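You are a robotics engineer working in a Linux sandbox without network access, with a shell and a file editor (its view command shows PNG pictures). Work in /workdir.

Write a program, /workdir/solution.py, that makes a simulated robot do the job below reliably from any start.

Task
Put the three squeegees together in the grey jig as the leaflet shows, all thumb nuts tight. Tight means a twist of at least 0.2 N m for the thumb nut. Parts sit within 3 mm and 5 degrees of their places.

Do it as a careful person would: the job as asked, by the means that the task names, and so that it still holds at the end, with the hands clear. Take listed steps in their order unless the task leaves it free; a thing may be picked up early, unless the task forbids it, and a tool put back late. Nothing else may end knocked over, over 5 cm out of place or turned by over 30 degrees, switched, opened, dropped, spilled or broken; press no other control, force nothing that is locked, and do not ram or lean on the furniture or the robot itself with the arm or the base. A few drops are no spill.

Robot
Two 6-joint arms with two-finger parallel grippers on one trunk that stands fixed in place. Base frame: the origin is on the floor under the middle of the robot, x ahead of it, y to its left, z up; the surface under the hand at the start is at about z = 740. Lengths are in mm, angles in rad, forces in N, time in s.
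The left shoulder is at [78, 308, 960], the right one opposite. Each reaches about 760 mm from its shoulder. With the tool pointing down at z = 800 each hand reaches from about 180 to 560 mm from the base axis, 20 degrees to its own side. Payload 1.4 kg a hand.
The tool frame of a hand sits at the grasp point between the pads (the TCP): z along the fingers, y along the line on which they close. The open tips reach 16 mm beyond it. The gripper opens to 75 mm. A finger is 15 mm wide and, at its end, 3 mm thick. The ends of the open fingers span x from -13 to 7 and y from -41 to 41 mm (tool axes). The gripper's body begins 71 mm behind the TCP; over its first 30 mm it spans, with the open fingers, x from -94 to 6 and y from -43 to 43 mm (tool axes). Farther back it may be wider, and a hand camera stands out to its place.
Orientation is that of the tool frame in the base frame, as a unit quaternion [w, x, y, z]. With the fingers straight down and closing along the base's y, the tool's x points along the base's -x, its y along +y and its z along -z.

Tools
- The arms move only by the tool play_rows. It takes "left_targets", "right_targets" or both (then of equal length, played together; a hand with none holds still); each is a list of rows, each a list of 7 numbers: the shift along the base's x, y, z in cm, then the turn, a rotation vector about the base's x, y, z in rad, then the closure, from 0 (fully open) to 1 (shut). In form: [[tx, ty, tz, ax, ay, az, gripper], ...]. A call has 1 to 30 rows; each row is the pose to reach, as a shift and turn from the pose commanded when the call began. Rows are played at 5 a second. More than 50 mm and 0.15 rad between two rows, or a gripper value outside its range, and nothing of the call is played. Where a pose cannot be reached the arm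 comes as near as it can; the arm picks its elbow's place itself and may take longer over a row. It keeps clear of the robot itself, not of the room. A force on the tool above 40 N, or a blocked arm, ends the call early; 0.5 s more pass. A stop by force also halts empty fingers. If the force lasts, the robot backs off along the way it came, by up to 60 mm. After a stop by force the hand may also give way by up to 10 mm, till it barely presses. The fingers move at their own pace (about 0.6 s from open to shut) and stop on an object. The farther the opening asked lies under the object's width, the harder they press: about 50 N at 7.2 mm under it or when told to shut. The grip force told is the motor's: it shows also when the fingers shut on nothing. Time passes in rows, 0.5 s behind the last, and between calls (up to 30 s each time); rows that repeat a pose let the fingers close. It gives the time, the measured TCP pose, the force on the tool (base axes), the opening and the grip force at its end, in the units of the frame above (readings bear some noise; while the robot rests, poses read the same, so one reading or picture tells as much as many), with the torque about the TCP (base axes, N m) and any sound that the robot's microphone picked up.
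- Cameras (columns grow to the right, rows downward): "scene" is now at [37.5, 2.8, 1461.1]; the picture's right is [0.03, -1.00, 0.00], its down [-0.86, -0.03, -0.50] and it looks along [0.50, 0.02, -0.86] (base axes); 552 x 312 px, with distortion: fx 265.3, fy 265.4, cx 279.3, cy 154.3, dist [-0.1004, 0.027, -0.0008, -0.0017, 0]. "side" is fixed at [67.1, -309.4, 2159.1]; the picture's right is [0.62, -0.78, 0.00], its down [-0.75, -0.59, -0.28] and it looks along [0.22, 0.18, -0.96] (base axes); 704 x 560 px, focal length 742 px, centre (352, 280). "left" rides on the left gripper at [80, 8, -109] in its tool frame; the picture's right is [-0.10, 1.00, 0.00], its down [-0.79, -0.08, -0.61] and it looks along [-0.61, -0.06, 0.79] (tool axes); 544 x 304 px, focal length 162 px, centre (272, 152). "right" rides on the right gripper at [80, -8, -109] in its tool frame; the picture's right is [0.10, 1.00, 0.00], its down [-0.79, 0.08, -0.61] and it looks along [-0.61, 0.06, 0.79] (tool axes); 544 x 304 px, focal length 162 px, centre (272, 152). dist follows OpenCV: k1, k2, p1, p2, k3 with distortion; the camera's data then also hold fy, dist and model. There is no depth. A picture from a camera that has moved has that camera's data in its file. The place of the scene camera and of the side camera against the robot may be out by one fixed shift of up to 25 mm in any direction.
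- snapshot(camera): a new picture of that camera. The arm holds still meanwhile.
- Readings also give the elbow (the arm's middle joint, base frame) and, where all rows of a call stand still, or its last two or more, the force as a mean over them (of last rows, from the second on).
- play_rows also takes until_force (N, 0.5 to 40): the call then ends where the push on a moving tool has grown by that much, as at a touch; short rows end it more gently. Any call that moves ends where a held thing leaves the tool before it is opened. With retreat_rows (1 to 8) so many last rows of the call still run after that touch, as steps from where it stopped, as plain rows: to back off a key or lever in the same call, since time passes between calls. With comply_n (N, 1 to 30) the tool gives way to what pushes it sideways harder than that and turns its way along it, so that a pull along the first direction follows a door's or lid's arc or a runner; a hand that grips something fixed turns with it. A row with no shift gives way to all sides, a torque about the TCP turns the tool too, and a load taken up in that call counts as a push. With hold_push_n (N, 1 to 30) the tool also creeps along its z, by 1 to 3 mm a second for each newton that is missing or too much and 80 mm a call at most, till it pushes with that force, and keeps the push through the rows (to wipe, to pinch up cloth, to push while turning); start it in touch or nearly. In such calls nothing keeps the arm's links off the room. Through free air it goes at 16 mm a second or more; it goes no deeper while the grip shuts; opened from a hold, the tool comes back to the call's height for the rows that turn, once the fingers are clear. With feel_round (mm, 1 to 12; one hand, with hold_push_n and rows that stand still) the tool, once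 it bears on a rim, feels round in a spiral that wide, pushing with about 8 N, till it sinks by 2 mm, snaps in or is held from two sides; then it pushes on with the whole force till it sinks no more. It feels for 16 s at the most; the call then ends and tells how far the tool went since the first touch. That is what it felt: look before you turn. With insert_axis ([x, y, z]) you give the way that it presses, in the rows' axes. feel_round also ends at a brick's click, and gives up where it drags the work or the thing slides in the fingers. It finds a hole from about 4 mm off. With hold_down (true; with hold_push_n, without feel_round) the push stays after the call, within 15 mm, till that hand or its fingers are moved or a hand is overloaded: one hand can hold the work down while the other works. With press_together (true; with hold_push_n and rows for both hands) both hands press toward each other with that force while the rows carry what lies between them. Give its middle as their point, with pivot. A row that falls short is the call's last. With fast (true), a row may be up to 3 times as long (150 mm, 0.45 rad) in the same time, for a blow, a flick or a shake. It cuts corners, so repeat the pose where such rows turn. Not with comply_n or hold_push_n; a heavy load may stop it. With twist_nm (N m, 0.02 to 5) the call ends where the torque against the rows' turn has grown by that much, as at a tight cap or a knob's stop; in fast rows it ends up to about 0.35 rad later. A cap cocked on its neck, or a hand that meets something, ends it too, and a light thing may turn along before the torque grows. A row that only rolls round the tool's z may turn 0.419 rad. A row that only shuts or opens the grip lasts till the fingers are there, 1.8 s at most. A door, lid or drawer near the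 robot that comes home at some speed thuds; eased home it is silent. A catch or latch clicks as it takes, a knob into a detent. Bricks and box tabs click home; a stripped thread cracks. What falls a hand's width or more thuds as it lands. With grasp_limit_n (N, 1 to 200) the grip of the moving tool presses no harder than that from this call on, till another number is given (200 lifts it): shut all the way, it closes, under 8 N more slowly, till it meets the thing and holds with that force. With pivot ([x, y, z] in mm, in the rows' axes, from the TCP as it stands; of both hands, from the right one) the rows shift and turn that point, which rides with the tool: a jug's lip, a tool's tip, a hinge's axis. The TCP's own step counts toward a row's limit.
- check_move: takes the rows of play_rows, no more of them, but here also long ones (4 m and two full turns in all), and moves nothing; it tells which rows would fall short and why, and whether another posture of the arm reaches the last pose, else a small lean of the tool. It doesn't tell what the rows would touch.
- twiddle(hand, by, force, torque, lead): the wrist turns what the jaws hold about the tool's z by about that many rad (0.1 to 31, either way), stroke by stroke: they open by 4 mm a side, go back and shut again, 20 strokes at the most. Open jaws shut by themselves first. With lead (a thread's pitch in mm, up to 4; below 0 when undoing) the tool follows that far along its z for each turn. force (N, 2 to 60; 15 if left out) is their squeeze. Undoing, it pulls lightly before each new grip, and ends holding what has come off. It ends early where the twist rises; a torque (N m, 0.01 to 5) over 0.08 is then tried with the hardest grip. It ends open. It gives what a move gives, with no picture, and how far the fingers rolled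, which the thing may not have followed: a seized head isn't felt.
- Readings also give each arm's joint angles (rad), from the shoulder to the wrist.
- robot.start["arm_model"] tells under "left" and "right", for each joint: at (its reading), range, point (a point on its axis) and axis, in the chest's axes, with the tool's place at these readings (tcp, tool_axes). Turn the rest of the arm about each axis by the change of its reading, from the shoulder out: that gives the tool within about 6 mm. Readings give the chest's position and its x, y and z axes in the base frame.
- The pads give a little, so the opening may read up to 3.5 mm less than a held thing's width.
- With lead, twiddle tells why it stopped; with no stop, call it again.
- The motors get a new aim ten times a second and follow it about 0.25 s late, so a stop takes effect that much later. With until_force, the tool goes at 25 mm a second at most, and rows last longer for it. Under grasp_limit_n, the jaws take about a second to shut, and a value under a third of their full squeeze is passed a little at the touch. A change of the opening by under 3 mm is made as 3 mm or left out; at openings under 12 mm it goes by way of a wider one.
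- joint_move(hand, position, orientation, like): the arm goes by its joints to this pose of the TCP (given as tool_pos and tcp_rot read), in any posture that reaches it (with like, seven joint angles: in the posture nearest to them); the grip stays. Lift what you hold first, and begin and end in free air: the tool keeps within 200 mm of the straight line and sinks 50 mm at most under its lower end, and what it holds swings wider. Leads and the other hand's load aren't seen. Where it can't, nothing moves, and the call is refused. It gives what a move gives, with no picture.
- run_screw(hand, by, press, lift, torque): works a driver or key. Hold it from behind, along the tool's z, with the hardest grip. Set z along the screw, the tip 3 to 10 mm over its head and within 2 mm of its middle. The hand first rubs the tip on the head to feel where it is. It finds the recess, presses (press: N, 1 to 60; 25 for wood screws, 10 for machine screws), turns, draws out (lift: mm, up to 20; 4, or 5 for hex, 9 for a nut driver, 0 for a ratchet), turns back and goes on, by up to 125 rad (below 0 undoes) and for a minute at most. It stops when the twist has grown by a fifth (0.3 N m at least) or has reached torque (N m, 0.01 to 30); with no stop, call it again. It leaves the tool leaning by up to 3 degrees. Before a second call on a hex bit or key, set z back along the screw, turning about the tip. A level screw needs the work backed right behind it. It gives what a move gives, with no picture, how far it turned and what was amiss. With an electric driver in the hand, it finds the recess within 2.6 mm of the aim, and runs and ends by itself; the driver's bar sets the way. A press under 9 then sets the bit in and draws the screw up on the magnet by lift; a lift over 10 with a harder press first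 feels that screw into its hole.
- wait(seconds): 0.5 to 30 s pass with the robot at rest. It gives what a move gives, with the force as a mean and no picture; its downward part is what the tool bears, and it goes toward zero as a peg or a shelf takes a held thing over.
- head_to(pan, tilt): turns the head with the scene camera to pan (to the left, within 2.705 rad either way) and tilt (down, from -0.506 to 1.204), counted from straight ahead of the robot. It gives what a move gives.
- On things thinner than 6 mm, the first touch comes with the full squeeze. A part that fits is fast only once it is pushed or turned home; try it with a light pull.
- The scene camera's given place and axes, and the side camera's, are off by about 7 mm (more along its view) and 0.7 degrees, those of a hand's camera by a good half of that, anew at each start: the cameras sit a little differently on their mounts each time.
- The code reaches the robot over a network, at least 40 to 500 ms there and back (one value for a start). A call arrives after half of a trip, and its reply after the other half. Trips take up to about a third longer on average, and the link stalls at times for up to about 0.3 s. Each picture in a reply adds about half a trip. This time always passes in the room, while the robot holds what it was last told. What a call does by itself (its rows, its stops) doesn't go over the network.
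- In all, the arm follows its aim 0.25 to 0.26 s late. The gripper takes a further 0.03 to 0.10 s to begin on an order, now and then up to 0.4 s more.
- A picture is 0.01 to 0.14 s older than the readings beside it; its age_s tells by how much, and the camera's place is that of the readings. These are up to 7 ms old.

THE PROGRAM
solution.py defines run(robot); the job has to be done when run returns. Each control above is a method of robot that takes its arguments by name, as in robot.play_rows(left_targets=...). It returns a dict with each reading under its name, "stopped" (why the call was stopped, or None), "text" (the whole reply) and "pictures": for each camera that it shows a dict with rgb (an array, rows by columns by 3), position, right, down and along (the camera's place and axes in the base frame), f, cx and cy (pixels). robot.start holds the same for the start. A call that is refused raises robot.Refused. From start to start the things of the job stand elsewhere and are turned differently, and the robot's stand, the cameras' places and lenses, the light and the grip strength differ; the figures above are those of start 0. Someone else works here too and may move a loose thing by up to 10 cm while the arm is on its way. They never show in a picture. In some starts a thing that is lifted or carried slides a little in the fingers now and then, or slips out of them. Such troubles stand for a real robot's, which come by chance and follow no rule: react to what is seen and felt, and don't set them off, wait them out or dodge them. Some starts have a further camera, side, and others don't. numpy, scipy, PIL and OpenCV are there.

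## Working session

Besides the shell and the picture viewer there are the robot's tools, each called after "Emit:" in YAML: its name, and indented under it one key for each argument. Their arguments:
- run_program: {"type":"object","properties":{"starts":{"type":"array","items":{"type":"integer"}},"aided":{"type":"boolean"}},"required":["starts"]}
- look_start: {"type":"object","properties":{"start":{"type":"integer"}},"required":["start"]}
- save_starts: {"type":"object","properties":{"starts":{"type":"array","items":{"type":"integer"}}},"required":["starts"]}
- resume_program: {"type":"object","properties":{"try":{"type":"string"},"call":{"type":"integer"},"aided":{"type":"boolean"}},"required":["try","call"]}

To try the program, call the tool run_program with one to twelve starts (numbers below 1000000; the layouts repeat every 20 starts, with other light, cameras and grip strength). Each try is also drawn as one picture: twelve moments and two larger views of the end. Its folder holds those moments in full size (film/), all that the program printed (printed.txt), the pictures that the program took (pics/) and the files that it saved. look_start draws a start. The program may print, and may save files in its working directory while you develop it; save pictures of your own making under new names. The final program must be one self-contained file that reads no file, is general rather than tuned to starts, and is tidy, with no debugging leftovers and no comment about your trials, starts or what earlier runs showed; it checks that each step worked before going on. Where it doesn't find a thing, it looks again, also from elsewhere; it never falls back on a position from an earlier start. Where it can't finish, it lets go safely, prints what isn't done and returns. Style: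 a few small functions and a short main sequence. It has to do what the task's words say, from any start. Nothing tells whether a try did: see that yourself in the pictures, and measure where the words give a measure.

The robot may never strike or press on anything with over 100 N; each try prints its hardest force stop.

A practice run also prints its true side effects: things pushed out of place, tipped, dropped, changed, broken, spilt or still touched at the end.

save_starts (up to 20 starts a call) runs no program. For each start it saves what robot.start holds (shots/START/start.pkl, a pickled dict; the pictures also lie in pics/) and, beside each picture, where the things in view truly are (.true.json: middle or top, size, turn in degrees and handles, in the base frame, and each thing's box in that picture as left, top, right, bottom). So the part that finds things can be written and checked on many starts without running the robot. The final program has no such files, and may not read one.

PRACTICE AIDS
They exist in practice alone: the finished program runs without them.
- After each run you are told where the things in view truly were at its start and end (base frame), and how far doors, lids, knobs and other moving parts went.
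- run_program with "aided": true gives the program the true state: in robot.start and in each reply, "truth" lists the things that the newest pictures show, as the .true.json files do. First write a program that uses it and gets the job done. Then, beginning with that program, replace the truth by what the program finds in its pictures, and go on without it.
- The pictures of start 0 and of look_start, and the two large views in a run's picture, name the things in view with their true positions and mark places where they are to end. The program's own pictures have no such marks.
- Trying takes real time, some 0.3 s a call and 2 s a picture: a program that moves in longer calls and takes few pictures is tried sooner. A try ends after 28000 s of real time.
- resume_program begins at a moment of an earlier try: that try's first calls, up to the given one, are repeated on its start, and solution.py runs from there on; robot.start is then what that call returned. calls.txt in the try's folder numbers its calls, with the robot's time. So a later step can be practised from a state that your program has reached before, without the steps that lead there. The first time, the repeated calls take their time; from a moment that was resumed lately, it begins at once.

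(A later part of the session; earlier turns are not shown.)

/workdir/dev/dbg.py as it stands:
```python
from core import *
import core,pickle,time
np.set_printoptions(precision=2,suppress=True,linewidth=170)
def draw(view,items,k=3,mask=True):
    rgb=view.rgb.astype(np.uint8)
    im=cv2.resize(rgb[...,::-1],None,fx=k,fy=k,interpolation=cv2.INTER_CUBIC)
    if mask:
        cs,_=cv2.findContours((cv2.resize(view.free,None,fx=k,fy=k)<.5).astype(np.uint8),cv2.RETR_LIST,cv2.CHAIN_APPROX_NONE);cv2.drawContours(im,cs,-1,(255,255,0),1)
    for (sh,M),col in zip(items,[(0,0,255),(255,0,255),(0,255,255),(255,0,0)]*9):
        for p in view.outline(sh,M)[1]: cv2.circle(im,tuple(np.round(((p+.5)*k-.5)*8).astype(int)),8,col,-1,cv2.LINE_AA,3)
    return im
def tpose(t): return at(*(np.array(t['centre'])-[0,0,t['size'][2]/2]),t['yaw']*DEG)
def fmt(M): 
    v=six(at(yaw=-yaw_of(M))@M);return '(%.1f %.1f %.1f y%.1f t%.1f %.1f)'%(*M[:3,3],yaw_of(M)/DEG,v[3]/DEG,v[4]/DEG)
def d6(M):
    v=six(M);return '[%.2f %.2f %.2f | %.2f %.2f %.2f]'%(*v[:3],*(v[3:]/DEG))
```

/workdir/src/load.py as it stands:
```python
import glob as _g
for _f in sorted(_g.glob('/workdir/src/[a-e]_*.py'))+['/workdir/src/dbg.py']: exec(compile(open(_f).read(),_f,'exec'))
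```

```bash
cd /workdir; cat src/d_bench.py src/e_steps.py; cat src/dbg.py src/x_dev.py
```

```text
# ---------------------------------------------------------------- the bench

# Points of the gripper that come near things when it leans: on its fingers, its body and its camera.
GRIPPER = np.r_[grid((6, -42), (-38, 38), [-36]), grid((6, -44, -94), (-43, 0, 43), [-71]),
                grid((60, 115), (-25, 25), [-85])]


@dataclass
class Plan:
    arm: Arm
    source: np.ndarray                      # the part's pose where it lies
    grip: np.ndarray                        # the tool's pose on the part
    goal: np.ndarray                        # the part's pose where it is to go
    effort: float


class Bench:
    """The robot, the jig and the parts that are in it so far."""

    def __init__(self, robot):
        self.robot, self.arms = robot, [Arm(robot, 'left'), Arm(robot, 'right')]
        self.jig, self.home, self.grey, self.fitted = None, None, None, []

    def overview(self, pan=0):
        """A picture from the head, with the arms out of the way."""
        for arm in self.arms:
            arm.park()
        self.robot.head_to(pan=pan, tilt=1)
        return View(self.robot.snapshot(camera='scene')['pictures']['scene'], grey=self.grey)

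    def find_jig(self):
        for pan in (0, .3, -.3):
            view = self.overview(pan)
            found = spot_jig(view)
            log('jig', fmt(found.pose), round(found.share, 2)) #D
            if found.share > .3:
                self.jig, self.grey = found.pose, plate_colour(view, found.pose) if self.grey is None else self.grey
                return self.jig
        raise Trouble('the jig is not to be seen')

    def nearer_arm(self, pose):
        return min(self.arms, key=lambda arm: norm(pose[:2, 3] - arm.base))

    def view_from_above(self, arm, pose, height):
        """A picture from the hand, with the fingers so high over a thing."""
        offset = pose[:2, 3] - arm.base
        lean = np.clip(norm(offset) / 1000 - .15, 0, .5)
        tool = leaning(pose[:3, 3] + UP * (height + TIP), heading(offset), lean, heading(offset))
        arm.travel(arm.within_reach(tool), opening=75)
        return arm.look()

    def searches(self):
        """Pictures of the table: from the head, then from the hands."""
        for pan in (0, .55, -.55):
            yield self.overview(pan)
        for arm in self.arms:
            for x, y in ((300, .3), (450, .8), (450, 1.4), (280, 1.3)):
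                yield self.view_from_above(arm, at(x, y * arm.base[1], MAT), 170)
            arm.park()

    def spot_loose(self, view, part, middle, span, count):
        """Rough poses of the part, with those of its kind that are in the jig left out."""
        for other in self.fitted:
            if type(other) is type(part):
                view.cover(other.shape.points(self.jig @ other.seat))
        return spot(view, part, middle, span, count)

    def examine(self, part, rough):
        """The part's pose from close by, or None if it isn't there."""
        arm = self.nearer_arm(rough)
        for _ in range(2):
            view = self.view_from_above(arm, rough, part.size[2] + 18 + part.size[0] / 5)
            near = self.spot_loose(view, part, np.r_[rough[:2, 3], MAT], (60, 60), 3)
            if not near:
                break
            offset, rough = min(((norm(pose[:2, 3] - rough[:2, 3]), pose) for pose in near), key=lambda pair: pair[0])
            if offset < 30:
                found = best_fit(view, part.shape, part.guesses(rough), part.spread, 8)
                found = fit(view, part.shape, found.pose, part.spread, 4)
                shot('examine', view, part, found, rough) #D
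                if found.share > .6:
                    return found.pose
                break
        arm.park()

    def find(self, part):
        for view in self.searches():
            for rough in self.spot_loose(view, part, np.array([450, 0, MAT]), (310, 620), 3):
                pose = self.examine(part, rough)
                if pose is not None:
                    return pose
        raise Trouble(f'the {part.name} is not to be found')

    def see_seat(self, view, part):
        """The part's seat as this picture shows it: by the jig, and then by the squeegee, which has play in it."""
        work, stack = Shape().add(JIG), Shape()
        for other in self.fitted:
            work.add(other.shape, other.seat)
            if other.slot == part.slot:
                stack.add(other.shape, inv(part.seat) @ other.seat)
        found = fit(view, work, self.jig, (10, 10, 6, .02, .02, .04), 8)
        shot('jig', view, work, found, self.jig) #D
        if found.share < .5:
            raise Trouble('the jig is not where it was')
        self.jig, stack.solids = found.pose, Shape().add(work, inv(part.seat)).solids
        found = fit(view, stack, self.jig @ part.seat, (.6, .6, .2, .001, .001, .006), 2)
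        shot('seat', view, stack, found, self.jig @ part.seat) #D
        return found.pose

    def effort(self, arm, tools):
        """How awkward these poses of the tool are: infinite if near the end of its reach or too near other things."""
        points = apply(inv(self.jig) @ tools, GRIPPER)
        over_work = np.zeros(points.shape[:-1], bool)
        for part in self.fitted:
            over_work |= (abs(points[..., :2] - part.seat[:2, 3]) < part.size[:2] / 2 + 12).all(-1)
        clear = (points[..., 2] > np.where(over_work, PLATE + 42, 28)).all(-1)
        efforts, tools = np.full(clear.shape, np.inf), tools[clear]
        if clear.any():
            beyond = at(*(10 * unit(tools[:, :2, 3] - arm.base)).T, 50) @ tools
            angles, reached = arm.solve(np.array([tools, beyond]))
            awkward = stretch(angles[0]) ** 2 + (tilt_of(tools @ DOWN) / .6) ** 2 + (angles[0, :, 5] / 2.3) ** 4
            efforts[clear] = np.where(reached.all(0), awkward, np.inf)
        return efforts

    def plan(self, sources, options, goals):
        """The easiest way to take a thing from one of its equal poses, with one of the grips, to one of the goals."""
        plans = []
        for arm in self.arms:
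            here = self.effort(arm, sources[:, None] @ options)
            usable = np.isfinite(here).any(0)
            there = self.effort(arm, goals[:, None] @ options[usable])
            for grip, start, end in zip(options[usable], here.T[usable], there.T):
                plans.append(Plan(arm, sources[start.argmin()], grip, goals[end.argmin()], start.min() + end.min()))
        return min((plan for plan in plans if plan.effort < np.inf), key=lambda plan: plan.effort, default=None)


# ---------------------------------------------------------------- taking and placing

def lower(arm, goal, force=4):
    """Go gently down to the goal or to a touch. A stop may be the joints' friction, so it has to come twice."""
    for _ in range(3):
        before = arm.tool()[2, 3]
        if not arm.go(goal, pace=2.5, until_force=force) or before - arm.tool()[2, 3] < 1.5:
            break
    log('  lowered', d6(inv(goal @ DOWN) @ arm.tool() @ DOWN), arm.read('contact_force'), arm.reply['stopped']) #D


def pick(part, plan, width):
    """Take the part and lift it. Gives its pose in the tool's frame."""
    arm, pose = plan.arm, plan.source
    arm.travel(raised(pose @ plan.grip, 28), opening=width + 14)
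    for reach in (10, 4, 4):
        view = arm.look()
        found = fit(view, part.shape, pose, (8, 8, 4, .01, .01, part.spread[5]), reach)
        shot('pick', view, part, found, pose) #D
        if found.share < .5:
            raise Trouble(f'the {part.name} is not where it was')
        pose = found.pose
        if norm(arm.tool() - raised(pose @ plan.grip, 15)) < 1.2:
            break
        arm.go(raised(pose @ plan.grip, 15))
    lower(arm, pose @ plan.grip, 6)
    short = (arm.tool() - pose @ plan.grip)[2, 3]
    if short > 5:
        raise Trouble(f'the fingers do not get down to the {part.name}')
    arm.go(opening=0, rest=3)
    log('  gripped', round(short, 1), arm.read('grip_width'), d6(plan.grip @ inv(arm.tool()) @ pose)) #D
    check_grip(arm, part, width)
    arm.go(raised(arm.tool(), 45), pace=15)
    check_grip(arm, part, width)
    return inv(raised(pose @ plan.grip, short)) @ pose


def check_grip(arm, part, width):
    if not width - 4.5 < arm.read('grip_width') < width + 2:
        raise Trouble(f'the {part.name} is not in the fingers')


def let_go(arm, height=30):
    arm.go(opening=min(75, arm.read('grip_width') + 12), rest=2)
    arm.go(raised(arm.tool(), height), pace=15)


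def set_down(arm, goal):
    arm.travel(raised(goal, 15))
    lower(arm, raised(goal, -2))
    let_go(arm)


def see_hold(view, arm, part, hold):
    """The part's pose in the fingers, in which it may have slid. It is then left out of the picture."""
    check_grip(arm, part, part.width)
    tool = arm.tool()
    found = fit(view, part.shape, tool @ hold, (3, .5, 1, .01, .04, .008), 5)
    shot('hold', view, part, found, tool @ hold) #D
    if found.share < .5:
        slides = tool @ hold @ at(np.arange(-16, 17, 8))
        found = best_fit(view, part.shape, slides, (5, .5, 4, .01, .2, .008), 8)
        shot('slid', view, part, found, tool @ hold) #D
    if found.share < .5:
        raise Trouble(f'the {part.name} does not show in the fingers')
    view.cover(part.shape.points(found.pose))
    return inv(tool) @ found.pose


def gap(part, pose, seat):
    """How far the part's ends are from their places, at most: across and in height."""
    ends = np.outer((-1, 1), [max(part.size[0] / 2 - 20, 0), 0, 0])
    miss = apply(pose, ends) - apply(seat, ends)
    return norm(miss[:, :2], axis=1).max(), miss[:, 2].max()


def insert(bench, part, plan, hold):
    """Line the held part up over its seat and lower it. Where it doesn't go in, try a little to the side."""
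    arm, twin, seen = plan.arm, inv(bench.jig @ part.seat) @ plan.goal, hold
    arm.travel(raised(plan.goal @ inv(hold), part.hover + 12))
    for aside in (0, 0), (1, 0), (-1, 0), (0, 1), (0, -1), (2, 0), (-2, 0), (1, 1), (-1, -1), (1, -1), (-1, 1):
        for _ in range(5):
            view = arm.look()
            seen = see_hold(view, arm, part, hold)
            seat = bench.see_seat(view, part) @ twin @ at(*np.multiply(aside, 1.2))
            across, height = gap(part, arm.tool() @ seen, seat)
            log('  line', aside, round(across, 2), round(height, 1), d6(inv(seat) @ arm.tool() @ seen)) #D
            if across < .5 and height < part.hover + 3:
                break
            arm.go(raised(seat, part.hover) @ inv(seen))
        lower(arm, raised(seat, part.release - 1) @ inv(seen))
        view = arm.look()
        seen = see_hold(view, arm, part, hold)
        across, height = gap(part, arm.tool() @ seen, bench.see_seat(view, part) @ twin)
        log('  down', round(across, 2), round(height, 1)) #D
        if across < 3 and height < (part.release + part.hover) / 2 - 3.5:
            return let_go(arm)
        arm.go(raised(seat, part.hover) @ inv(seen), pace=10)
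    raise Trouble(f'the {part.name} does not go into its place')


def check_seated(bench, arm, part, slack):
    view = arm.look()
    seat = bench.see_seat(view, part)
    found = best_fit(view, part.shape, [seat, raised(seat, 5)], (.5, .5, 5, .01, .04, .008), 4)
    shot('seated', view, part, found, seat) #D
    across, height = gap(part, found.pose, seat)
    if found.share < .4 or across > 2.5 or height > slack:
        raise Trouble(f'the {part.name} does not sit in its place')


# ---------------------------------------------------------------- bringing things within reach

def drag(arm, start, end, opening):
    """Take the fingers, and what lies in their way, from one pose to another. The joints' give is made up for."""
    arm.travel(raised(start, 20), opening=opening)
    lower(arm, start)
    way, lag = six(inv(start) @ end), 0
    steps = int(norm(way[:3]) / 8) + 1
    for share in np.minimum(np.arange(1, steps + 4) / steps, 1):
        wanted = arm.solve(start @ from_six(share * way))[0]
        if arm.go(arm.within_reach(arm.tool(wanted + lag)), pace=8, follow=0):
            break
        lag += .6 * (wanted - arm.angles())
        log('  drag', round(share, 2), (arm.tool() - arm.tool(wanted))[:3, 3], arm.read('contact_force'), (arm.tool(wanted + lag) - arm.tool(wanted))[:3, 3]) #D
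    arm.go(rigid(5 * unit((start - end)[:3, 3])) @ arm.tool(), pace=10)
    arm.go(raised(arm.tool(), 30), pace=15)


def pull_nearer(bench, pose, shape, hook, distance):
    """Pull a thing towards the robot by an edge at the hook, with the straight side of two open fingers."""
    back = 0 if pose[0, 1] > 0 else np.pi
    options = grips(hook, 0, [back + np.pi / 2], LEANS[LEANS >= 0])
    plan = bench.plan(pose[None], options, (at(-distance) @ pose)[None])
    if plan is None:
        raise Trouble('a thing lies out of reach')
    plan.arm.travel(raised(pose @ plan.grip, 45), opening=75)
    view = plan.arm.look()
    found = fit(view, shape, pose, (10, 10, 6, .02, .02, .1), 10)
    shot('pull', view, shape, found, pose) #D
    if found.share < .5:
        raise Trouble('a thing is not where it was')
    start = at(*found.pose[:3, 3], yaw_of(found.pose)) @ plan.grip
    drag(plan.arm, start, at(-distance) @ start, 75)


def fetch_jig(bench):
    """The far studs are beyond the hands' reach, so the empty jig is pulled nearer by its short slot."""
    jig = bench.find_jig()
    beyond = jig[0, 3] - np.mean([arm.base[0] for arm in bench.arms]) - 315
    if beyond > 20:
        bench.home = jig if bench.home is None else bench.home
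        pull_nearer(bench, jig, JIG, (0, SLOT_Y[0] - np.sign(jig[0, 1]) * (SLOT_HALF - 15), PLATE + 2.5), beyond + 10)
        raise Trouble('the jig does not come nearer')


def return_jig(bench):
    """Push the jig back to where it stood."""
    jig = bench.find_jig()
    way = bench.home[:3, 3] - jig[:3, 3]
    if norm(way) > 15:
        options = grips((0, -np.sign(jig[0, 1]) * 165, 8), 0)
        plan = bench.plan(jig[None], options, (rigid(way + 10 * unit(way)) @ jig)[None])
        if plan is None:
            raise Trouble('the jig is out of reach')
        drag(plan.arm, jig @ plan.grip, plan.goal @ plan.grip, 0)
        raise Trouble('the jig does not go back')


def resting(shape, poses, height):
    """The poses, set down on a level."""
    return raised(poses, height - shape.points(poses)[..., 2].min(-1))


def plan_stopover(bench, part, pose):
    """A handle goes to a free place on its mat, by its ridge or a stud; a nut onto the jig's plate, as upright as may be."""
    if isinstance(part, Handle):
        goals = free_places(bench.overview(), part, yaw_of(bench.jig))
        goals = np.concatenate([goals @ at(yaw=yaw) for yaw in (0, np.pi)])
        studs = [grips((side * STUD_X[part.slot], STUD_Y, 24), 7, (-np.pi / 2, np.pi / 2)) for side in (-1, 1)]
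        for options, width in ((part.grips, part.width), (np.concatenate(studs), 6)):
            if plan := bench.plan(pose[None], options, goals):
                return plan, width
    else:
        upright = tilt_of(pose) < 20 * DEG
        sources = pose @ at(yaw=ALL_ROUND if upright else heading(pose[2]) + np.array([0, np.pi]))
        options = grips((0, 0, 11), 5.5, [0], LEANS if upright else np.arange(-180, 180, 5) * DEG)
        stand = min((bench.jig @ at(x, -75, PLATE) for x in (-97, 97)), key=lambda place: abs(place[1, 3]))
        for tilt in np.array([0, 10, 20, 30, 50, 90, 105]) * DEG:
            goals = np.concatenate([stand @ at(yaw=ALL_ROUND) @ rigid(turn=(0, way * tilt, 0)) for way in (-1, 1)])
            if plan := bench.plan(sources, options, resting(part.shape, goals, stand[2, 3])):
                return plan, part.width
    raise Trouble(f'the {part.name} lies out of reach')


def rearrange(bench, part, pose):
    """Make a part that can't go straight to its seat easier to take."""
    if isinstance(part, (Rubber, Bar)):
        return pull_nearer(bench, pose, part.shape, (0, np.sign(pose[0, 1]) * (part.width / 2 + 13), 2), 65)
    plan, width = plan_stopover(bench, part, pose)
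    log(' stopover', plan.arm.side, fmt(plan.source @ plan.grip @ DOWN), fmt(plan.goal), fmt(plan.goal @ plan.grip @ DOWN), round(plan.effort, 2)) #D
    set_down(plan.arm, plan.goal @ inv(pick(part, plan, width)))


# ---------------------------------------------------------------- the steps

def prepare_arm(bench, arm):
    jig = bench.find_jig()
    if not calibrate(arm, jig) or norm(bench.find_jig() - jig) > 6:
        raise Trouble(f"the {arm.side} hand's views of the jig disagree")


def place(bench, part):
    pose = bench.find(part)
    askew = tilt_of(pose) > (8 * DEG if isinstance(part, Nut) else 25 * DEG)
    pose = at(*pose[:3, 3], yaw_of(pose)) if tilt_of(pose) < (8 if isinstance(part, Nut) else 3) * DEG else pose
    twins = at(yaw=part.twins)
    plan = None if askew else bench.plan(pose @ twins, part.grips, bench.jig @ part.seat @ twins)
    if plan is None:
        rearrange(bench, part, pose)
        raise Trouble(f'the {part.name} cannot be taken as it lies')
    log(' plan', plan.arm.side, fmt(plan.source @ plan.grip @ DOWN), fmt(plan.goal @ plan.grip @ DOWN), round(plan.effort, 2)) #D
    for arm in bench.arms:
        if arm is not plan.arm:
            arm.park()
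    hold = pick(part, plan, part.width)
    try:
        insert(bench, part, plan, hold)
    except Trouble:
        if plan.arm.read('grip_width') > 4:
            set_down(plan.arm, plan.source @ inv(hold))
        raise
    check_seated(bench, plan.arm, part, 7 if isinstance(part, Nut) else 2.5)
    bench.fitted.append(part)


def tighten(bench, nut):
    """Turn the nut down stroke by stroke, until the wrist feels it tight."""
    arm = bench.nearer_arm(bench.jig @ nut.seat)
    for other in bench.arms:
        if other is not arm:
            other.park()
    seat = bench.jig @ nut.seat
    yaws = heading(seat[:2, 3] - arm.base) + np.arange(112.5, -113, -7.5) * DEG
    stroke = grips((0, 0, 11), 5.5, yaws, [10 * DEG])
    stroke = stroke[arm.reaches(at(*seat[:3, 3] + UP * 5) @ stroke)]
    middle = len(stroke) // 2
    arm.travel(at(*seat[:3, 3] + UP * 25) @ stroke[middle], opening=40)
    for _ in range(2):
        seat = bench.see_seat(arm.look(), nut)
        arm.go(at(*seat[:3, 3] + UP * 19) @ stroke[middle])
    axis = at(*seat[:3, 3] + UP * 4)
    lower(arm, axis @ stroke[middle])
    back = stroke[middle::-1]
    for number in range(14):
        arm.go(*axis @ back, opening=40)
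        arm.go(opening=0, rest=2)
        check_grip(arm, nut, nut.width)
        path = raised(axis @ stroke, np.linspace(0, -.6, len(stroke)))
        stopped = arm.go(*path[1:], twist_nm=.25)
        reached = norm(path[:, :3, 0] - arm.tool()[:3, 0], axis=1).argmin()
        log('  stroke', number, reached, len(stroke), (arm.tool() - path[reached])[:3, 3], arm.read('contact_force'), arm.read('wrist_torque'), arm.read('grip_width'), arm.reply['stopped']) #D
        if stopped:
            for k in range(8):
                arm.go(rigid(axis[:3, 3]) @ at(yaw=-4 * DEG * (k + 1)) @ rigid(-axis[:3, 3]) @ path[reached], rest=2, follow=0)
                log('   step', k, fmt(arm.tool() @ DOWN), arm.read('contact_force'), arm.read('wrist_torque'), arm.reply['stopped']) #D
                if abs(arm.read('wrist_torque')[2]) > .45 or reached > len(stroke) - 5:
                    break
        arm.go(opening=40, rest=2)
        if stopped and reached <= len(stroke) - 5:
            arm.go(raised(arm.tool(), 30), pace=15)
            return check_seated(bench, arm, nut, 2)
        axis, back = raised(axis, -.6 if axis[2, 3] > seat[2, 3] + .3 else 0), stroke[reached::-1]
    raise Trouble(f'the {nut.name} does not get tight')


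def persist(step, bench, *things, tries=8):
    """Do a step; after a trouble, let go and begin it again."""
    for remaining in range(tries - 1, -1, -1):
        try:
            log('==', step.__name__, *(getattr(thing, 'name', '') for thing in things), 't', max(arm.reply['clock'] for arm in bench.arms)) #D
            return step(bench, *things)
        except Trouble as trouble:
            log('TROUBLE', trouble) #D
            for arm in bench.arms:
                if arm.closure == 1:
                    let_go(arm)
            if not remaining:
                raise
import sys,pickle,time,json,glob,os
np.set_printoptions(precision=2,suppress=True,linewidth=170)
def draw(view,items,k=3,mask=False):
    rgb=np.clip(view.rgb,0,255).astype(np.uint8)
    im=cv2.resize(rgb[...,::-1],None,fx=k,fy=k,interpolation=cv2.INTER_CUBIC)
    if mask:
        cs,_=cv2.findContours((cv2.resize(view.free,None,fx=k,fy=k)<.5).astype(np.uint8),cv2.RETR_LIST,cv2.CHAIN_APPROX_NONE);cv2.drawContours(im,cs,-1,(255,255,0),1)
    for (sh,M),col in zip(items,[(0,0,255),(255,0,255),(0,255,255),(255,0,0)]*9):
        for p in view.outline(sh,M)[1]: cv2.circle(im,tuple(np.round(((p+.5)*k-.5)*8).astype(int)),7,col,-1,cv2.LINE_AA,3)
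    return im
def tpose(t): return at(*(np.array(t['centre'])-[0,0,t['size'][2]/2]),t['yaw']*DEG)
def fmt(M):
    v=six(at(yaw=-yaw_of(M))@M);return '(%.1f %.1f %.1f y%.1f t%.1f %.1f)'%(*M[:3,3],yaw_of(M)/DEG,v[3]/DEG,v[4]/DEG)
def d6(M):
    v=six(M);return '[%.1f %.1f %.1f | %.1f %.1f %.1f]'%(*v[:3],*(v[3:]/DEG))
def tile(ims,cols):
    H=max(i.shape[0] for i in ims);W=max(i.shape[1] for i in ims)
    ims=[cv2.copyMakeBorder(i,0,H-i.shape[0],0,W-i.shape[1],0) for i in ims]
    while len(ims)%cols: ims.append(np.zeros_like(ims[0]))
    return np.vstack([np.hstack(ims[r:r+cols]) for r in range(0,len(ims),cols)])
def scatter(x,y,c=None,title='',W=230,H=170):
    im=np.full((H,W,3),255,np.uint8);x,y=np.array(x,float),np.array(y,float);c=np.zeros(len(x)) if c is None else np.array(c,float)
    n=lambda v:(v-v.min())/(np.ptp(v)+1e-9)
    col=cv2.applyColorMap((n(c)*255).astype(np.uint8)[None],cv2.COLORMAP_JET)[0]
    for a,b,k in zip(n(x),n(y),col): cv2.circle(im,(int(8+a*(W-16)),int(H-20-b*(H-42))),2,k.tolist(),-1)
    cv2.putText(im,'%s y%.1f..%.1f'%(title,y.min(),y.max()),(2,12),0,.38,(0,0,0));cv2.putText(im,'x %.0f..%.0f'%(x.min(),x.max()),(2,H-4),0,.38,(0,0,0))
    cv2.rectangle(im,(0,0),(W-1,H-1),(150,150,150));return im
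class Spy:
    def __init__(s,r,n=0): s.r=r;s.start=r.start;s.n=n
    def __getattr__(s,k):
        def f(**kw):
            s.n+=1;rep=getattr(s.r,k)(**kw);s.last=rep
            if k=='snapshot': rep['pictures'][kw['camera']]['call']=s.n
            if rep.get('stopped') and not('until_force' in kw or 'twist_nm' in kw): log('STOP',s.n,rep['stopped'])
            for l in rep.get('text','').splitlines():
                if any(w in l for w in('sound','short','heard','microphone')): log('TEXT',s.n,l[:200])
            return rep
        return f
LOG=open('log.txt','w');SHOTS=[];SPY=[None]
def log(*a): print(*a,file=LOG,flush=True)
def shot(tag,view,thing,found,guess):
    shape=getattr(thing,'shape',thing);name=getattr(thing,'name','')
    log('   ~%d'%view.data['call'],tag,name,round(found.share,2),d6(inv(guess)@found.pose),fmt(found.pose) if tag in('examine','pull') else '')
    pts,spots,_=view.outline(shape,found.pose)
    SHOTS.append(dict(tag=tag,name=name,call=view.data['call'],cam=view.pose,grey=view.grey,free=np.packbits(view.free>.5),guess=guess,pose=found.pose,share=found.share,spots=spots.astype(np.float32)))
def checkpoint(b,k):
    pickle.dump(dict(start={q:v for q,v in START.items()},jig=b.jig,home=b.home,grey=b.grey,fitted=[PARTS.index(p) for p in b.fitted],k=k,
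        arms=[(a.errors,a.grey,a.aim,a.closure) for a in b.arms]),open('state_%d.pkl'%b.robot.n,'wb'));log('CHECKPOINT',b.robot.n)
def steps(b):
    S=[(prepare_arm,a) for a in b.arms]+[(fetch_jig,)]
    for p in PARTS:
        S.append((place,p))
        if isinstance(p,Nut): S.append((tighten,p))
    return S+[(return_jig,)]
def run(robot):
    global START
    t0=time.time();k0=0
    if RESUME:
        st=pickle.load(open('/workdir/runs/%s/state_%d.pkl'%RESUME,'rb'));spy=Spy(robot,RESUME[1]);now=robot.start;START=spy.start=st['start'];b=Bench(spy)
        b.jig,b.home,b.grey,b.fitted,k0=st['jig'],st['home'],st['grey'],[PARTS[i] for i in st['fitted']],st['k']
        for a,s in zip(b.arms,st['arms']): a.errors,a.grey,a.aim,a.closure=s;a.reply=now
    else: b=Bench(Spy(robot));START=robot.start
    try:
        for k,(f,*a) in enumerate(steps(b)):
            if k<k0 or k in SKIP: continue
            if k>=STOP: break
            if k>=2:
                b.robot.wait(seconds=.5);checkpoint(b,k)
            persist(f,b,*a,tries=TRIES)
    except Trouble as e: print('NOT DONE',e)
    finally:
        pickle.dump(SHOTS,open('shots.pkl','wb'));print('real',round(time.time()-t0),'cpu',round(time.process_time()))
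    for a in b.arms: a.park()
```

```bash
cd /workdir; cat tmp/t_h.py tmp/t_ex.py tmp/rv.py tmp/sh.py; cat runs/024_start0/log.txt | head -150
```

```text
exec(open('/workdir/tmp/t_ex.py').read())
E=[];T=[];rng=np.random.default_rng(0)
def ends(p,f): return min(f.met[s*f.points[:,0]>p.size[0]/2-25].mean() for s in(-1,1))
for st,t,rough0,v in looks():
    kind=t['name'].split()[-1];k={'100.0':0,'150.0':1,'200.0':2}.get(str(t['size'][0]),0)
    if kind not in sys.argv: continue
    ps=[p for p in PARTS if p.name.endswith(kind)][:3];p0=ps[k];out='';TP=tpose(t)
    if st=='10' and p0.name=='medium handle': TP=at(555,439,749,-87*DEG)
    for p in [p0]+([q for q in ps if q is not p0] if kind in('handle','bar') else []):
        rough=at(*(TP[:2,3]+rng.uniform(-10,10,2)),MAT,yaw_of(TP)+rng.uniform(-4,4)*DEG+np.pi*rng.integers(2))@at((p.size[0]-p0.size[0])/2*rng.choice([-1,1]));t0=time.time()
        fs=sorted([p.fit(v,[g],p.spread,5) for g in p.guesses(v,rough)],key=lambda f:-f.share);f=p.fit(v,[fs[0].pose],p.spread,3)
        other=max([g.share for g in fs if g.pose[:3,0]@f.pose[:3,0]<0],default=0)
        out+=' | %.2f/%.2f e%.2f'%(f.share,other,ends(p,f))
        if p is p0:
            first=d6(inv(TP)@f.pose)
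            if kind=='nut': E.append(apply(f.pose,[0,0,8])-t['centre']);T.append(tilt_of(f.pose)/DEG-t['tilt']);first=(E[-1],t['tilt'],round(T[-1]))
    print(st,p0.name[:8],out,first,round(time.time()-t0,1))
exec(open('/workdir/tmp/rv.py').read())
def looks():
    for f in sorted(glob.glob('/workdir/runs/025_*/look.pkl')):
        for o in pickle.load(open(f,'rb')):
            v=View(o['data'],o['pose'],o['grey']);v.free=o['free'].astype(np.float32);yield f.split('start')[1].split('/')[0],o['t'],o['rough'],v
exec(open('/workdir/src/load.py').read())
sys.path.insert(0,'/workdir/tmp');from pm import picmap
def log(*a):pass
def shot(*a):pass
def rundir(r): return glob.glob('/workdir/runs/'+r+'*')[0]
def shots(r):
    run=rundir(r);S=pickle.load(open(run+'/shots.pkl','rb'));PM=picmap(run)
    for s in S: s['file']=PM.get(s['call']);s['run']=os.path.basename(run)
    return S
def picture(f):
    d=json.load(open(f[:-4]+'.json'));d['rgb']=cv2.imread(f)[...,::-1].copy();return d
def view_of(s):
    v=View(picture(s['file']),s['cam'],s['grey']);v.free=np.unpackbits(s['free'])[:v.free.size].reshape(v.free.shape).astype(np.float32);return v
PART={p.name:p for p in PARTS}
def grey3(a): return cv2.cvtColor((np.clip(a,0,1)*255).astype(np.uint8),cv2.COLOR_GRAY2BGR)
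def bgr(v): return np.clip(v.rgb[...,::-1],0,255).astype(np.uint8)
# sh.py run [filters: tag / call numbers / lo-hi] : montage of logged fits
import sys,pickle,glob,cv2,numpy as np
run=glob.glob('/workdir/runs/'+sys.argv[1]+'*')[0];S=pickle.load(open(run+'/shots.pkl','rb'));A=sys.argv[2:]
opt=dict(a.split('=') for a in A if '=' in a);A=[a for a in A if '=' not in a]
k=float(opt.get('k',2));cols=int(opt.get('c',3));crop=list(map(int,opt.get('crop','130,40,420,260').split(',')))
tags=[a for a in A if not a[0].isdigit()];calls=set()
for a in A:
    if a[0].isdigit(): lo,hi=(a.split('-')*2)[:2];calls|=set(range(int(lo),int(hi)+1))
sel=[s for s in S if (not tags or s['tag'] in tags) and (not calls or s['call'] in calls) and opt.get('n','') in s['name']]
ims={}
sys.path.insert(0,'/workdir/tmp');from pm import picmap;PM=picmap(run)
for s in sel:
    f=[PM[s['call']]]
    if not f: continue
    if s['call'] not in ims: ims[s['call']]=[cv2.resize(cv2.imread(f[0]),None,fx=k,fy=k,interpolation=cv2.INTER_CUBIC),[],None]
    im,t,_=ims[s['call']];col=[(0,0,255),(255,0,255),(255,255,0),(255,0,0)][len(t)%4];t.append('%s %.2f'%(s['tag'],s['share']))
    if len(s['spots']): ims[s['call']][2]=s['spots'].mean(0)
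    if 'raw' not in opt:
        for p in s['spots']: cv2.circle(im,tuple(np.round(((p+.5)*k-.5)*8).astype(int)),5,col,-1,cv2.LINE_AA,3)
out=[]
for c,(im,t,m) in ims.items():
    x0,y0,x1,y1=crop
    if 'r' in opt and m is not None:
        r=int(opt['r']);x0,y0=int(np.clip(m[0]-r,0,544-2*r)),int(np.clip(m[1]-r,0,304-2*r));x1,y1=x0+2*r,y0+2*r
    im=im[int(y0*k):int(y1*k),int(x0*k):int(x1*k)].copy();cv2.putText(im,'%d '%c+' '.join(t),(3,14),0,.45,(0,255,255),1);out.append(im)
H=max(i.shape[0] for i in out);W=max(i.shape[1] for i in out);out=[cv2.copyMakeBorder(i,0,H-i.shape[0],0,W-i.shape[1],0) for i in out[:int(opt.get('max',24))]]
while len(out)%cols: out.append(out[0]*0)
cv2.imwrite('/workdir/tmp/m.png',np.vstack([np.hstack(out[r:r+cols]) for r in range(0,len(out),cols)]));print(len(out))
== prepare_arm  t 0.0
jig (503.5 -72.9 740.0 y-90.4 t0.0 -0.1) 0.99
cal left 15 0.97 1.0 [  0.87 -19.03   2.15] [ 0.83 -0.25  0.16 -0.36  0.14  0.12 -1.24 -2.49  1.  ] [-3.64 -1.57 -0.48] [0.23 0.14 0.17]
jig (503.5 -72.9 740.0 y-90.4 t0.0 -0.1) 0.99
== prepare_arm  t 49.1
jig (503.5 -72.9 740.0 y-90.4 t0.0 -0.1) 0.99
cal right 15 0.85 1.0 [  9.55 -18.47   0.93] [-0.6  -0.64  0.01  0.    0.36  0.67  1.04  1.27  1.61] [ 0.24 -1.71 -2.52] [-0.92 -2.23 -0.53]
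jig (503.5 -72.9 740.0 y-90.4 t0.0 -0.1) 0.99
CHECKPOINT 73
== fetch_jig t 99.3
jig (503.5 -72.9 740.0 y-90.4 t0.0 -0.1) 0.99
   ~77 pull  0.98 [0.0 0.5 -0.3 | 0.1 0.0 0.1] (504.0 -72.9 739.7 y-90.3 t0.1 -0.1)
  lowered [-0.0 -0.3 2.0 | -0.1 -0.0 -0.1] [0.2 0.1 0.9] None
  drag 0.06 [-0.08 -1.95 -0.75] [2.4 0.5 0.4] [0.05 1.17 0.46]
  drag 0.12 [ 6.18 -0.54 -0.98] [3.2 0.2 1.1] [-3.66  1.46  1.07]
  drag 0.18 [12.15 -0.06 -0.71] [ 6.1 -0.9  3.2] [-10.88   1.4    1.86]
  drag 0.24 [18.51  0.45 -0.72] [ 8.8 -2.3  3.8] [-21.72   0.9    3.38]
  drag 0.29 [19.92  4.16 -0.59] [ 9.1 -4.6  4.5] [-33.2   -1.87   5.49]
  drag 0.35 [16.07  7.88  0.36] [11.3 -0.2  6.2] [-42.29  -6.82   7.21]
  drag 0.41 [10.27  7.39 -0.34] [12.   0.3  7. ] [-47.96 -11.56   8.99]
  drag 0.47 [ 9.07  6.82 -0.63] [12.4  1.2 -0.4] [-52.9  -16.18  10.67]
  drag 0.53 [ 0.29  3.53 -0.04] [10.   1.5 -0.1] [-52.81 -18.97  11.07]
  drag 0.59 [-2.78  0.54  0.3 ] [13.4  0.9  7.8] [-51.01 -20.12  10.55]
  drag 0.65 [-0.06 -0.67  0.73] [11.9  0.3  8.3] [-50.65 -20.41  10.32]
  drag 0.71 [ 1.76 -0.15  0.68] [14.3 -0.2  9.6] [-51.32 -21.08  10.16]
  drag 0.76 [ 7.36 -0.04  0.3 ] [16.4 -2.3  9.3] [-55.05 -21.86  10.94]
  drag 0.82 [5.76 0.65 0.47] [15.4 -0.8 10.5] [-57.91 -23.02  11.42]
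  drag 0.88 [-7.84 -3.29 -1.37] [11.3  0.3  0.9] [-53.2  -22.03  11.25]
  drag 0.94 [-16.72 -11.54  -0.29] [ 7.8  1.4 -0.6] [-43.4  -16.34   9.55]
  drag 1.0 [-40.72 -17.59   8.02] [ 0.7 -0.3  0.2] [-19.06  -6.69   3.57]
  drag 1.0 [-26.53  -9.99   4.84] [-1.4 -0.3  0.3] [-3.11 -0.68  0.78]
  drag 1.0 [-24.35  -9.31   3.84] [-5.4  1.7  0.3] [11.77  4.99 -0.43]
  drag 1.0 [-16.75  -5.21   4.06] [-5.7  0.4  0.9] [22.08  8.17 -1.68]
TROUBLE the jig does not come nearer
== fetch_jig t 142.8
jig (376.9 -74.7 740.0 y-92.0 t0.1 -0.0) 0.99
CHECKPOINT 105
== place short handle t 147.4
   ~109 examine short handle 0.66 [0.6 2.3 1.6 | 0.6 0.8 -178.7] (445.7 216.6 750.6 y-88.7 t-0.5 0.4)
 plan left (458.6 218.9 776.6 y-88.7 t0.0 -0.0) (300.0 -70.0 781.9 y-92.0 t0.1 -0.0) 0.11
   ~111 pick short handle 0.83 [1.9 -0.4 -0.4 | -0.1 0.2 -0.2] 
   ~113 pick short handle 0.85 [-0.3 0.3 0.2 | 0.1 -0.1 0.2] 
  lowered [1.1 -0.8 -0.3 | -0.0 0.0 -0.3] [-0.1  0.7  0.3] None
  gripped -0.3 29.0 [-0.8 0.4 0.4 | 0.1 0.1 -0.0]
   ~118 hold short handle 0.86 [-0.8 0.1 0.4 | 0.1 0.4 -0.0] 
   ~118 jig  0.95 [1.9 1.2 -0.9 | 0.0 -0.3 0.2] 
   ~118 seat  0 [0.0 0.0 -0.0 | -0.0 0.0 0.0] 
  line (0, 0) 3.79 28.2 [-2.2 -2.9 28.0 | -0.0 0.5 0.1]
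   ~120 hold short handle 0.87 [-0.7 0.2 0.3 | 0.2 0.2 0.0] 
   ~120 jig  0.93 [-0.8 -0.2 -0.8 | -0.1 0.1 -0.0] 
   ~120 seat  0 [0.0 0.0 0.0 | -0.0 0.0 0.0] 
  line (0, 0) 1.43 15.5 [0.9 -1.1 15.3 | 0.2 -0.3 0.2]
   ~122 hold short handle 0.87 [-0.7 0.1 0.3 | 0.2 0.2 0.0] 
   ~122 jig  0.98 [-0.3 0.0 0.2 | 0.0 0.0 0.1] 
   ~122 seat  0 [0.0 0.0 0.0 | -0.0 0.0 0.0] 
  line (0, 0) 0.46 14.4 [0.3 -0.2 14.3 | 0.1 -0.3 0.3]
  lowered [1.3 -0.2 1.4 | -0.1 0.1 -0.1] [-0.5 -0.1  3. ] None
   ~124 hold short handle 0.78 [-0.6 0.1 0.2 | 0.0 0.1 0.1] 
   ~124 jig  0.96 [1.0 -0.9 -0.4 | 0.1 0.0 -0.2] 
   ~124 seat  0 [0.0 0.0 0.0 | -0.0 -0.0 -0.0] 
  down 0.96 0.8
   ~127 jig  0.85 [-0.2 0.2 0.8 | -0.1 -0.1 0.1] 
   ~127 seat  0 [0.0 0.0 0.0 | 0.0 -0.0 -0.0] 
   ~127 seated short handle 0.87 [0.5 0.7 0.7 | 0.4 0.1 0.0] 
CHECKPOINT 128
== place medium handle t 180.8
   ~134 examine medium handle 0.58 [4.3 1.3 1.0 | 3.1 -0.0 -177.8] (534.7 196.3 750.0 y-87.8 t0.1 2.0)
   ~149 examine medium handle 0.54 [-2.6 -8.0 -6.6 | -22.2 -0.7 1.3] (542.0 241.4 742.4 y91.4 t-22.2 -0.4)
   ~152 examine medium handle 0.69 [-0.6 -3.2 3.0 | -2.3 1.8 179.3] (631.2 271.4 752.0 y-90.6 t1.1 1.5)
 stopover left (611.7 321.6 783.8 y-0.6 t0.0 -20.0) (432.0 154.0 749.0 y-91.9 t0.0 0.0) (413.8 204.6 780.8 y-1.9 t0.0 -20.0) 0.82
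   ~157 pick medium handle 0.71 [-2.0 -1.9 0.8 | 0.2 0.8 -0.6] 
   ~159 pick medium handle 0.72 [-0.1 -0.1 0.1 | 0.1 -0.0 -0.1] 
  lowered [0.7 0.2 0.5 | -0.1 0.0 -0.1] [0.3 0.6 0.3] None
  gripped 0.7 0.0 [0.6 -0.5 -0.6 | -0.0 0.2 0.1]
TROUBLE the medium handle is not in the fingers
== place medium handle t 258.1
   ~168 examine medium handle 0.58 [4.4 -0.1 1.6 | 2.7 0.3 -177.8] (534.1 196.4 750.6 y-87.9 t-0.2 1.7)
   ~183 examine medium handle 0.52 [-2.4 -7.9 -6.5 | -21.7 -1.3 1.4] (541.9 241.6 742.5 y91.7 t-21.7 -1.0)
   ~193 examine medium handle 0.83 [-1.8 0.5 1.5 | 0.4 -0.1 -178.9] (533.5 218.2 750.5 y-88.9 t0.0 0.2)
 plan left (546.4 221.3 776.3 y-88.9 t-0.0 -5.0) (395.4 -73.9 780.8 y-91.9 t-0.0 -5.2) 0.2
   ~195 pick medium handle 0.88 [2.3 -0.4 0.5 | 0.2 0.0 -0.0] 
   ~197 pick medium handle 0.87 [-0.4 -0.4 -0.1 | -0.0 0.0 0.1] 
   ~199 pick medium handle 0.85 [-0.0 -0.0 0.1 | -0.0 0.0 0.0] 
  lowered [0.8 0.2 1.7 | 0.2 0.1 -0.2] [-0.4  0.7  0.6] None
  gripped 1.7 29.0 [-0.8 0.3 -0.3 | -0.1 -0.1 0.2]
   ~205 hold medium handle 0.75 [-0.5 0.3 2.9 | 0.3 -1.5 0.3] 
   ~205 jig  0.78 [-1.0 1.4 -0.4 | 0.2 0.1 0.2] 
   ~205 seat  0 [0.0 0.0 -0.0 | 0.0 -0.0 -0.0] 
  line (0, 0) 2.18 31.3 [1.9 -1.0 29.7 | -0.1 -1.7 0.1]
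   ~207 hold medium handle 0.9 [-1.1 0.1 1.2 | -0.3 0.1 0.2] 
   ~207 jig  0.76 [1.5 -0.8 0.3 | 0.1 -0.1 -0.2] 
   ~207 seat  0 [0.0 0.0 0.0 | 0.0 0.0 0.0] 
  line (0, 0) 1.93 13.5 [-1.3 1.3 12.1 | -0.6 1.5 0.1]
   ~209 hold medium handle 0.89 [-1.1 0.1 1.1 | -0.3 0.1 0.2] 
   ~209 jig  0.75 [0.5 -0.7 0.2 | -0.1 -0.1 -0.1] 
   ~209 seat  0 [0.0 0.0 -0.0 | 0.0 0.0 0.0] 
  line (0, 0) 1.56 12.6 [-1.1 1.0 12.2 | 0.1 0.5 0.1]
   ~211 hold medium handle 0.87 [-1.1 0.1 1.1 | -0.4 0.2 0.2] 
   ~211 jig  0.76 [-0.0 1.2 1.0 | 0.1 -0.1 0.1] 
   ~211 seat  0 [0.0 0.0 0.0 | -0.0 0.0 -0.0] 
  line (0, 0) 0.5 12.6 [-0.3 -0.2 12.5 | -0.1 0.1 0.1]
  lowered [0.0 0.4 1.0 | -0.1 0.1 0.1] [-0.6  1.2 -1.4] None
   ~213 hold medium handle 0.85 [-1.0 0.1 1.2 | -0.3 -0.0 0.2] 
   ~213 jig  0.77 [-0.8 -0.2 -1.1 | -0.1 0.1 0.0] 
   ~213 seat  0 [-0.0 0.0 0.0 | 0.0 -0.0 -0.0] 
  down 0.99 1.4
   ~216 jig  0.72 [0.1 0.4 0.8 | 0.1 -0.1 0.0] 
   ~216 seat  0 [0.0 -0.0 0.0 | -0.0 -0.0 0.0] 
   ~216 seated medium handle 0.86 [0.7 0.5 0.7 | 0.0 -0.0 0.0] 
CHECKPOINT 217
== place long handle t 353.4
   ~243 examine long handle 0.85 [-4.1 1.7 3.4 | 0.9 -1.3 -178.3] (632.0 298.0 752.4 y-91.3 t0.8 0.6)
 stopover left (610.5 228.5 784.1 y-1.3 t-0.0 -20.0) (450.0 216.0 749.0 y-91.9 t0.0 0.0) (427.7 146.7 780.8 y-1.9 t0.0 -20.0) 0.81
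   ~248 pick long handle 0.83 [0.3 0.2 1.0 | 1.0 0.6 0.2] 
   ~250 pick long handle 0.78 [2.0 -2.4 2.2 | -0.7 -0.9 -1.3] 
   ~252 pick long handle 0.76 [-0.2 1.4 -2.6 | 0.4 0.6 0.7] 
  lowered [-0.0 0.3 1.0 | -0.2 0.0 -0.1] [-1.  -0.5  0. ] None
  gripped 0.9 4.6 [-0.1 -0.6 -0.7 | 0.0 -0.1 0.1]
  lowered [1.9 -0.1 2.6 | -0.1 -0.0 -0.2] [-0.9  0.2  0.3] stopped in row 2 (left hand): the force on the tool changed by as much as was asked; the commanded pose now lies on the row's line, as far along as the tool got
TROUBLE the long handle cannot be taken as it lies
== place long handle t 446.6
   ~266 examine long handle 0.52 [3.1 -6.1 -7.1 | -18.9 -0.9 -0.8] (456.1 195.1 741.9 y89.3 t-18.9 -1.0)
   ~269 examine long handle 0.51 [2.7 -5.3 -6.2 | -19.7 0.1 -1.1] (457.3 240.7 742.8 y88.9 t-19.7 -0.0)
   ~272 examine long handle 0.42 [-6.8 -4.7 -6.7 | -19.0 0.9 -1.3] (454.7 155.2 742.3 y88.5 t-19.0 0.7)
   ~277 examine long handle 0.53 [5.9 -4.2 -6.7 | -19.2 -0.9 -0.9] (456.2 205.9 742.3 y89.2 t-19.2 -1.0)
   ~280 examine long handle 0.5 [-1.5 -4.7 -6.7 | -19.2 0.4 -1.1] (456.7 240.5 742.3 y88.9 t-19.2 0.2)
   ~283 examine long handle 0.41 [-14.5 -5.3 -8.0 | -18.6 -0.6 -1.0] (455.3 153.5 741.0 y89.2 t-18.6 -0.7)
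   ~290 examine long handle 0.5 [-1.5 -5.2 -6.7 | -19.9 0.2 -1.1] (457.2 240.5 742.3 y88.9 t-19.9 -0.0)
   ~293 examine long handle 0.5 [7.1 -7.4 -7.1 | -19.7 0.6 -1.2] (457.4 241.1 741.9 y88.7 t-19.7 0.4)
   ~296 examine long handle 0.51 [8.3 -4.1 -7.4 | -18.0 0.3 -1.1] (456.1 240.3 741.6 y88.9 t-18.0 0.1)
   ~303 examine long handle 0.4 [-9.5 -5.1 -8.3 | -18.8 -1.4 -1.0] (455.1 150.5 740.7 y89.3 t-18.8 -1.6)
   ~306 examine long handle 0.6 [2.5 0.8 1.3 | -0.7 3.9 179.0] (451.2 216.5 750.3 y-91.0 t2.5 0.5)
 plan left (464.3 222.8 774.1 y-91.0 t0.0 -30.0) (491.4 -73.7 780.1 y-92.1 t0.4 -30.4) 1.82
   ~308 pick long handle 0.93 [1.9 -1.5 -0.1 | 0.2 0.0 -0.2] 
   ~310 pick long handle 0.89 [0.2 0.0 0.1 | 0.1 -0.0 -0.0] 
   ~312 pick long handle 0.89 [-0.0 0.0 0.1 | -0.0 0.0 -0.0] 
  lowered [-0.5 -0.0 1.1 | -0.0 0.1 0.1] [-0.5 -0.6  2.6] None
  gripped 0.7 29.3 [0.1 0.5 -1.2 | 0.3 -0.1 -0.1]
   ~318 hold long handle 0.79 [0.1 0.2 -0.5 | 0.0 -0.0 -0.2] 
   ~318 jig  0.72 [-0.3 1.2 0.1 | 0.2 0.1 -0.1] 
   ~318 seat  0 [-0.0 0.0 -0.0 | 0.0 -0.0 -0.0] 
  line (0, 0) 1.9 24.5 [-0.6 -1.3 24.4 | -0.1 -0.0 -0.2]
   ~320 hold long handle 0.81 [0.1 0.2 -0.4 | -0.0 -0.1 -0.2] 
   ~320 jig  0.71 [0.1 -0.7 0.1 | -0.2 0.1 -0.0] 
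   ~320 seat  0 [-0.0 -0.0 0.0 | 0.0 0.0 0.0] 
  line (0, 0) 1.63 14.7 [-1.4 -0.6 14.7 | -0.2 -0.0 -0.1]
   ~322 hold long handle 0.82 [0.1 0.2 -0.4 | -0.0 -0.1 -0.2] 
   ~322 jig  0.69 [0.5 -0.0 0.1 | 0.1 -0.0 -0.1] 
   ~322 seat  0 [0.0 -0.0 0.0 | -0.0 -0.0 -0.0] 
  line (0, 0) 1.74 13.1 [-1.4 -0.8 13.1 | -0.3 -0.0 -0.0]
```

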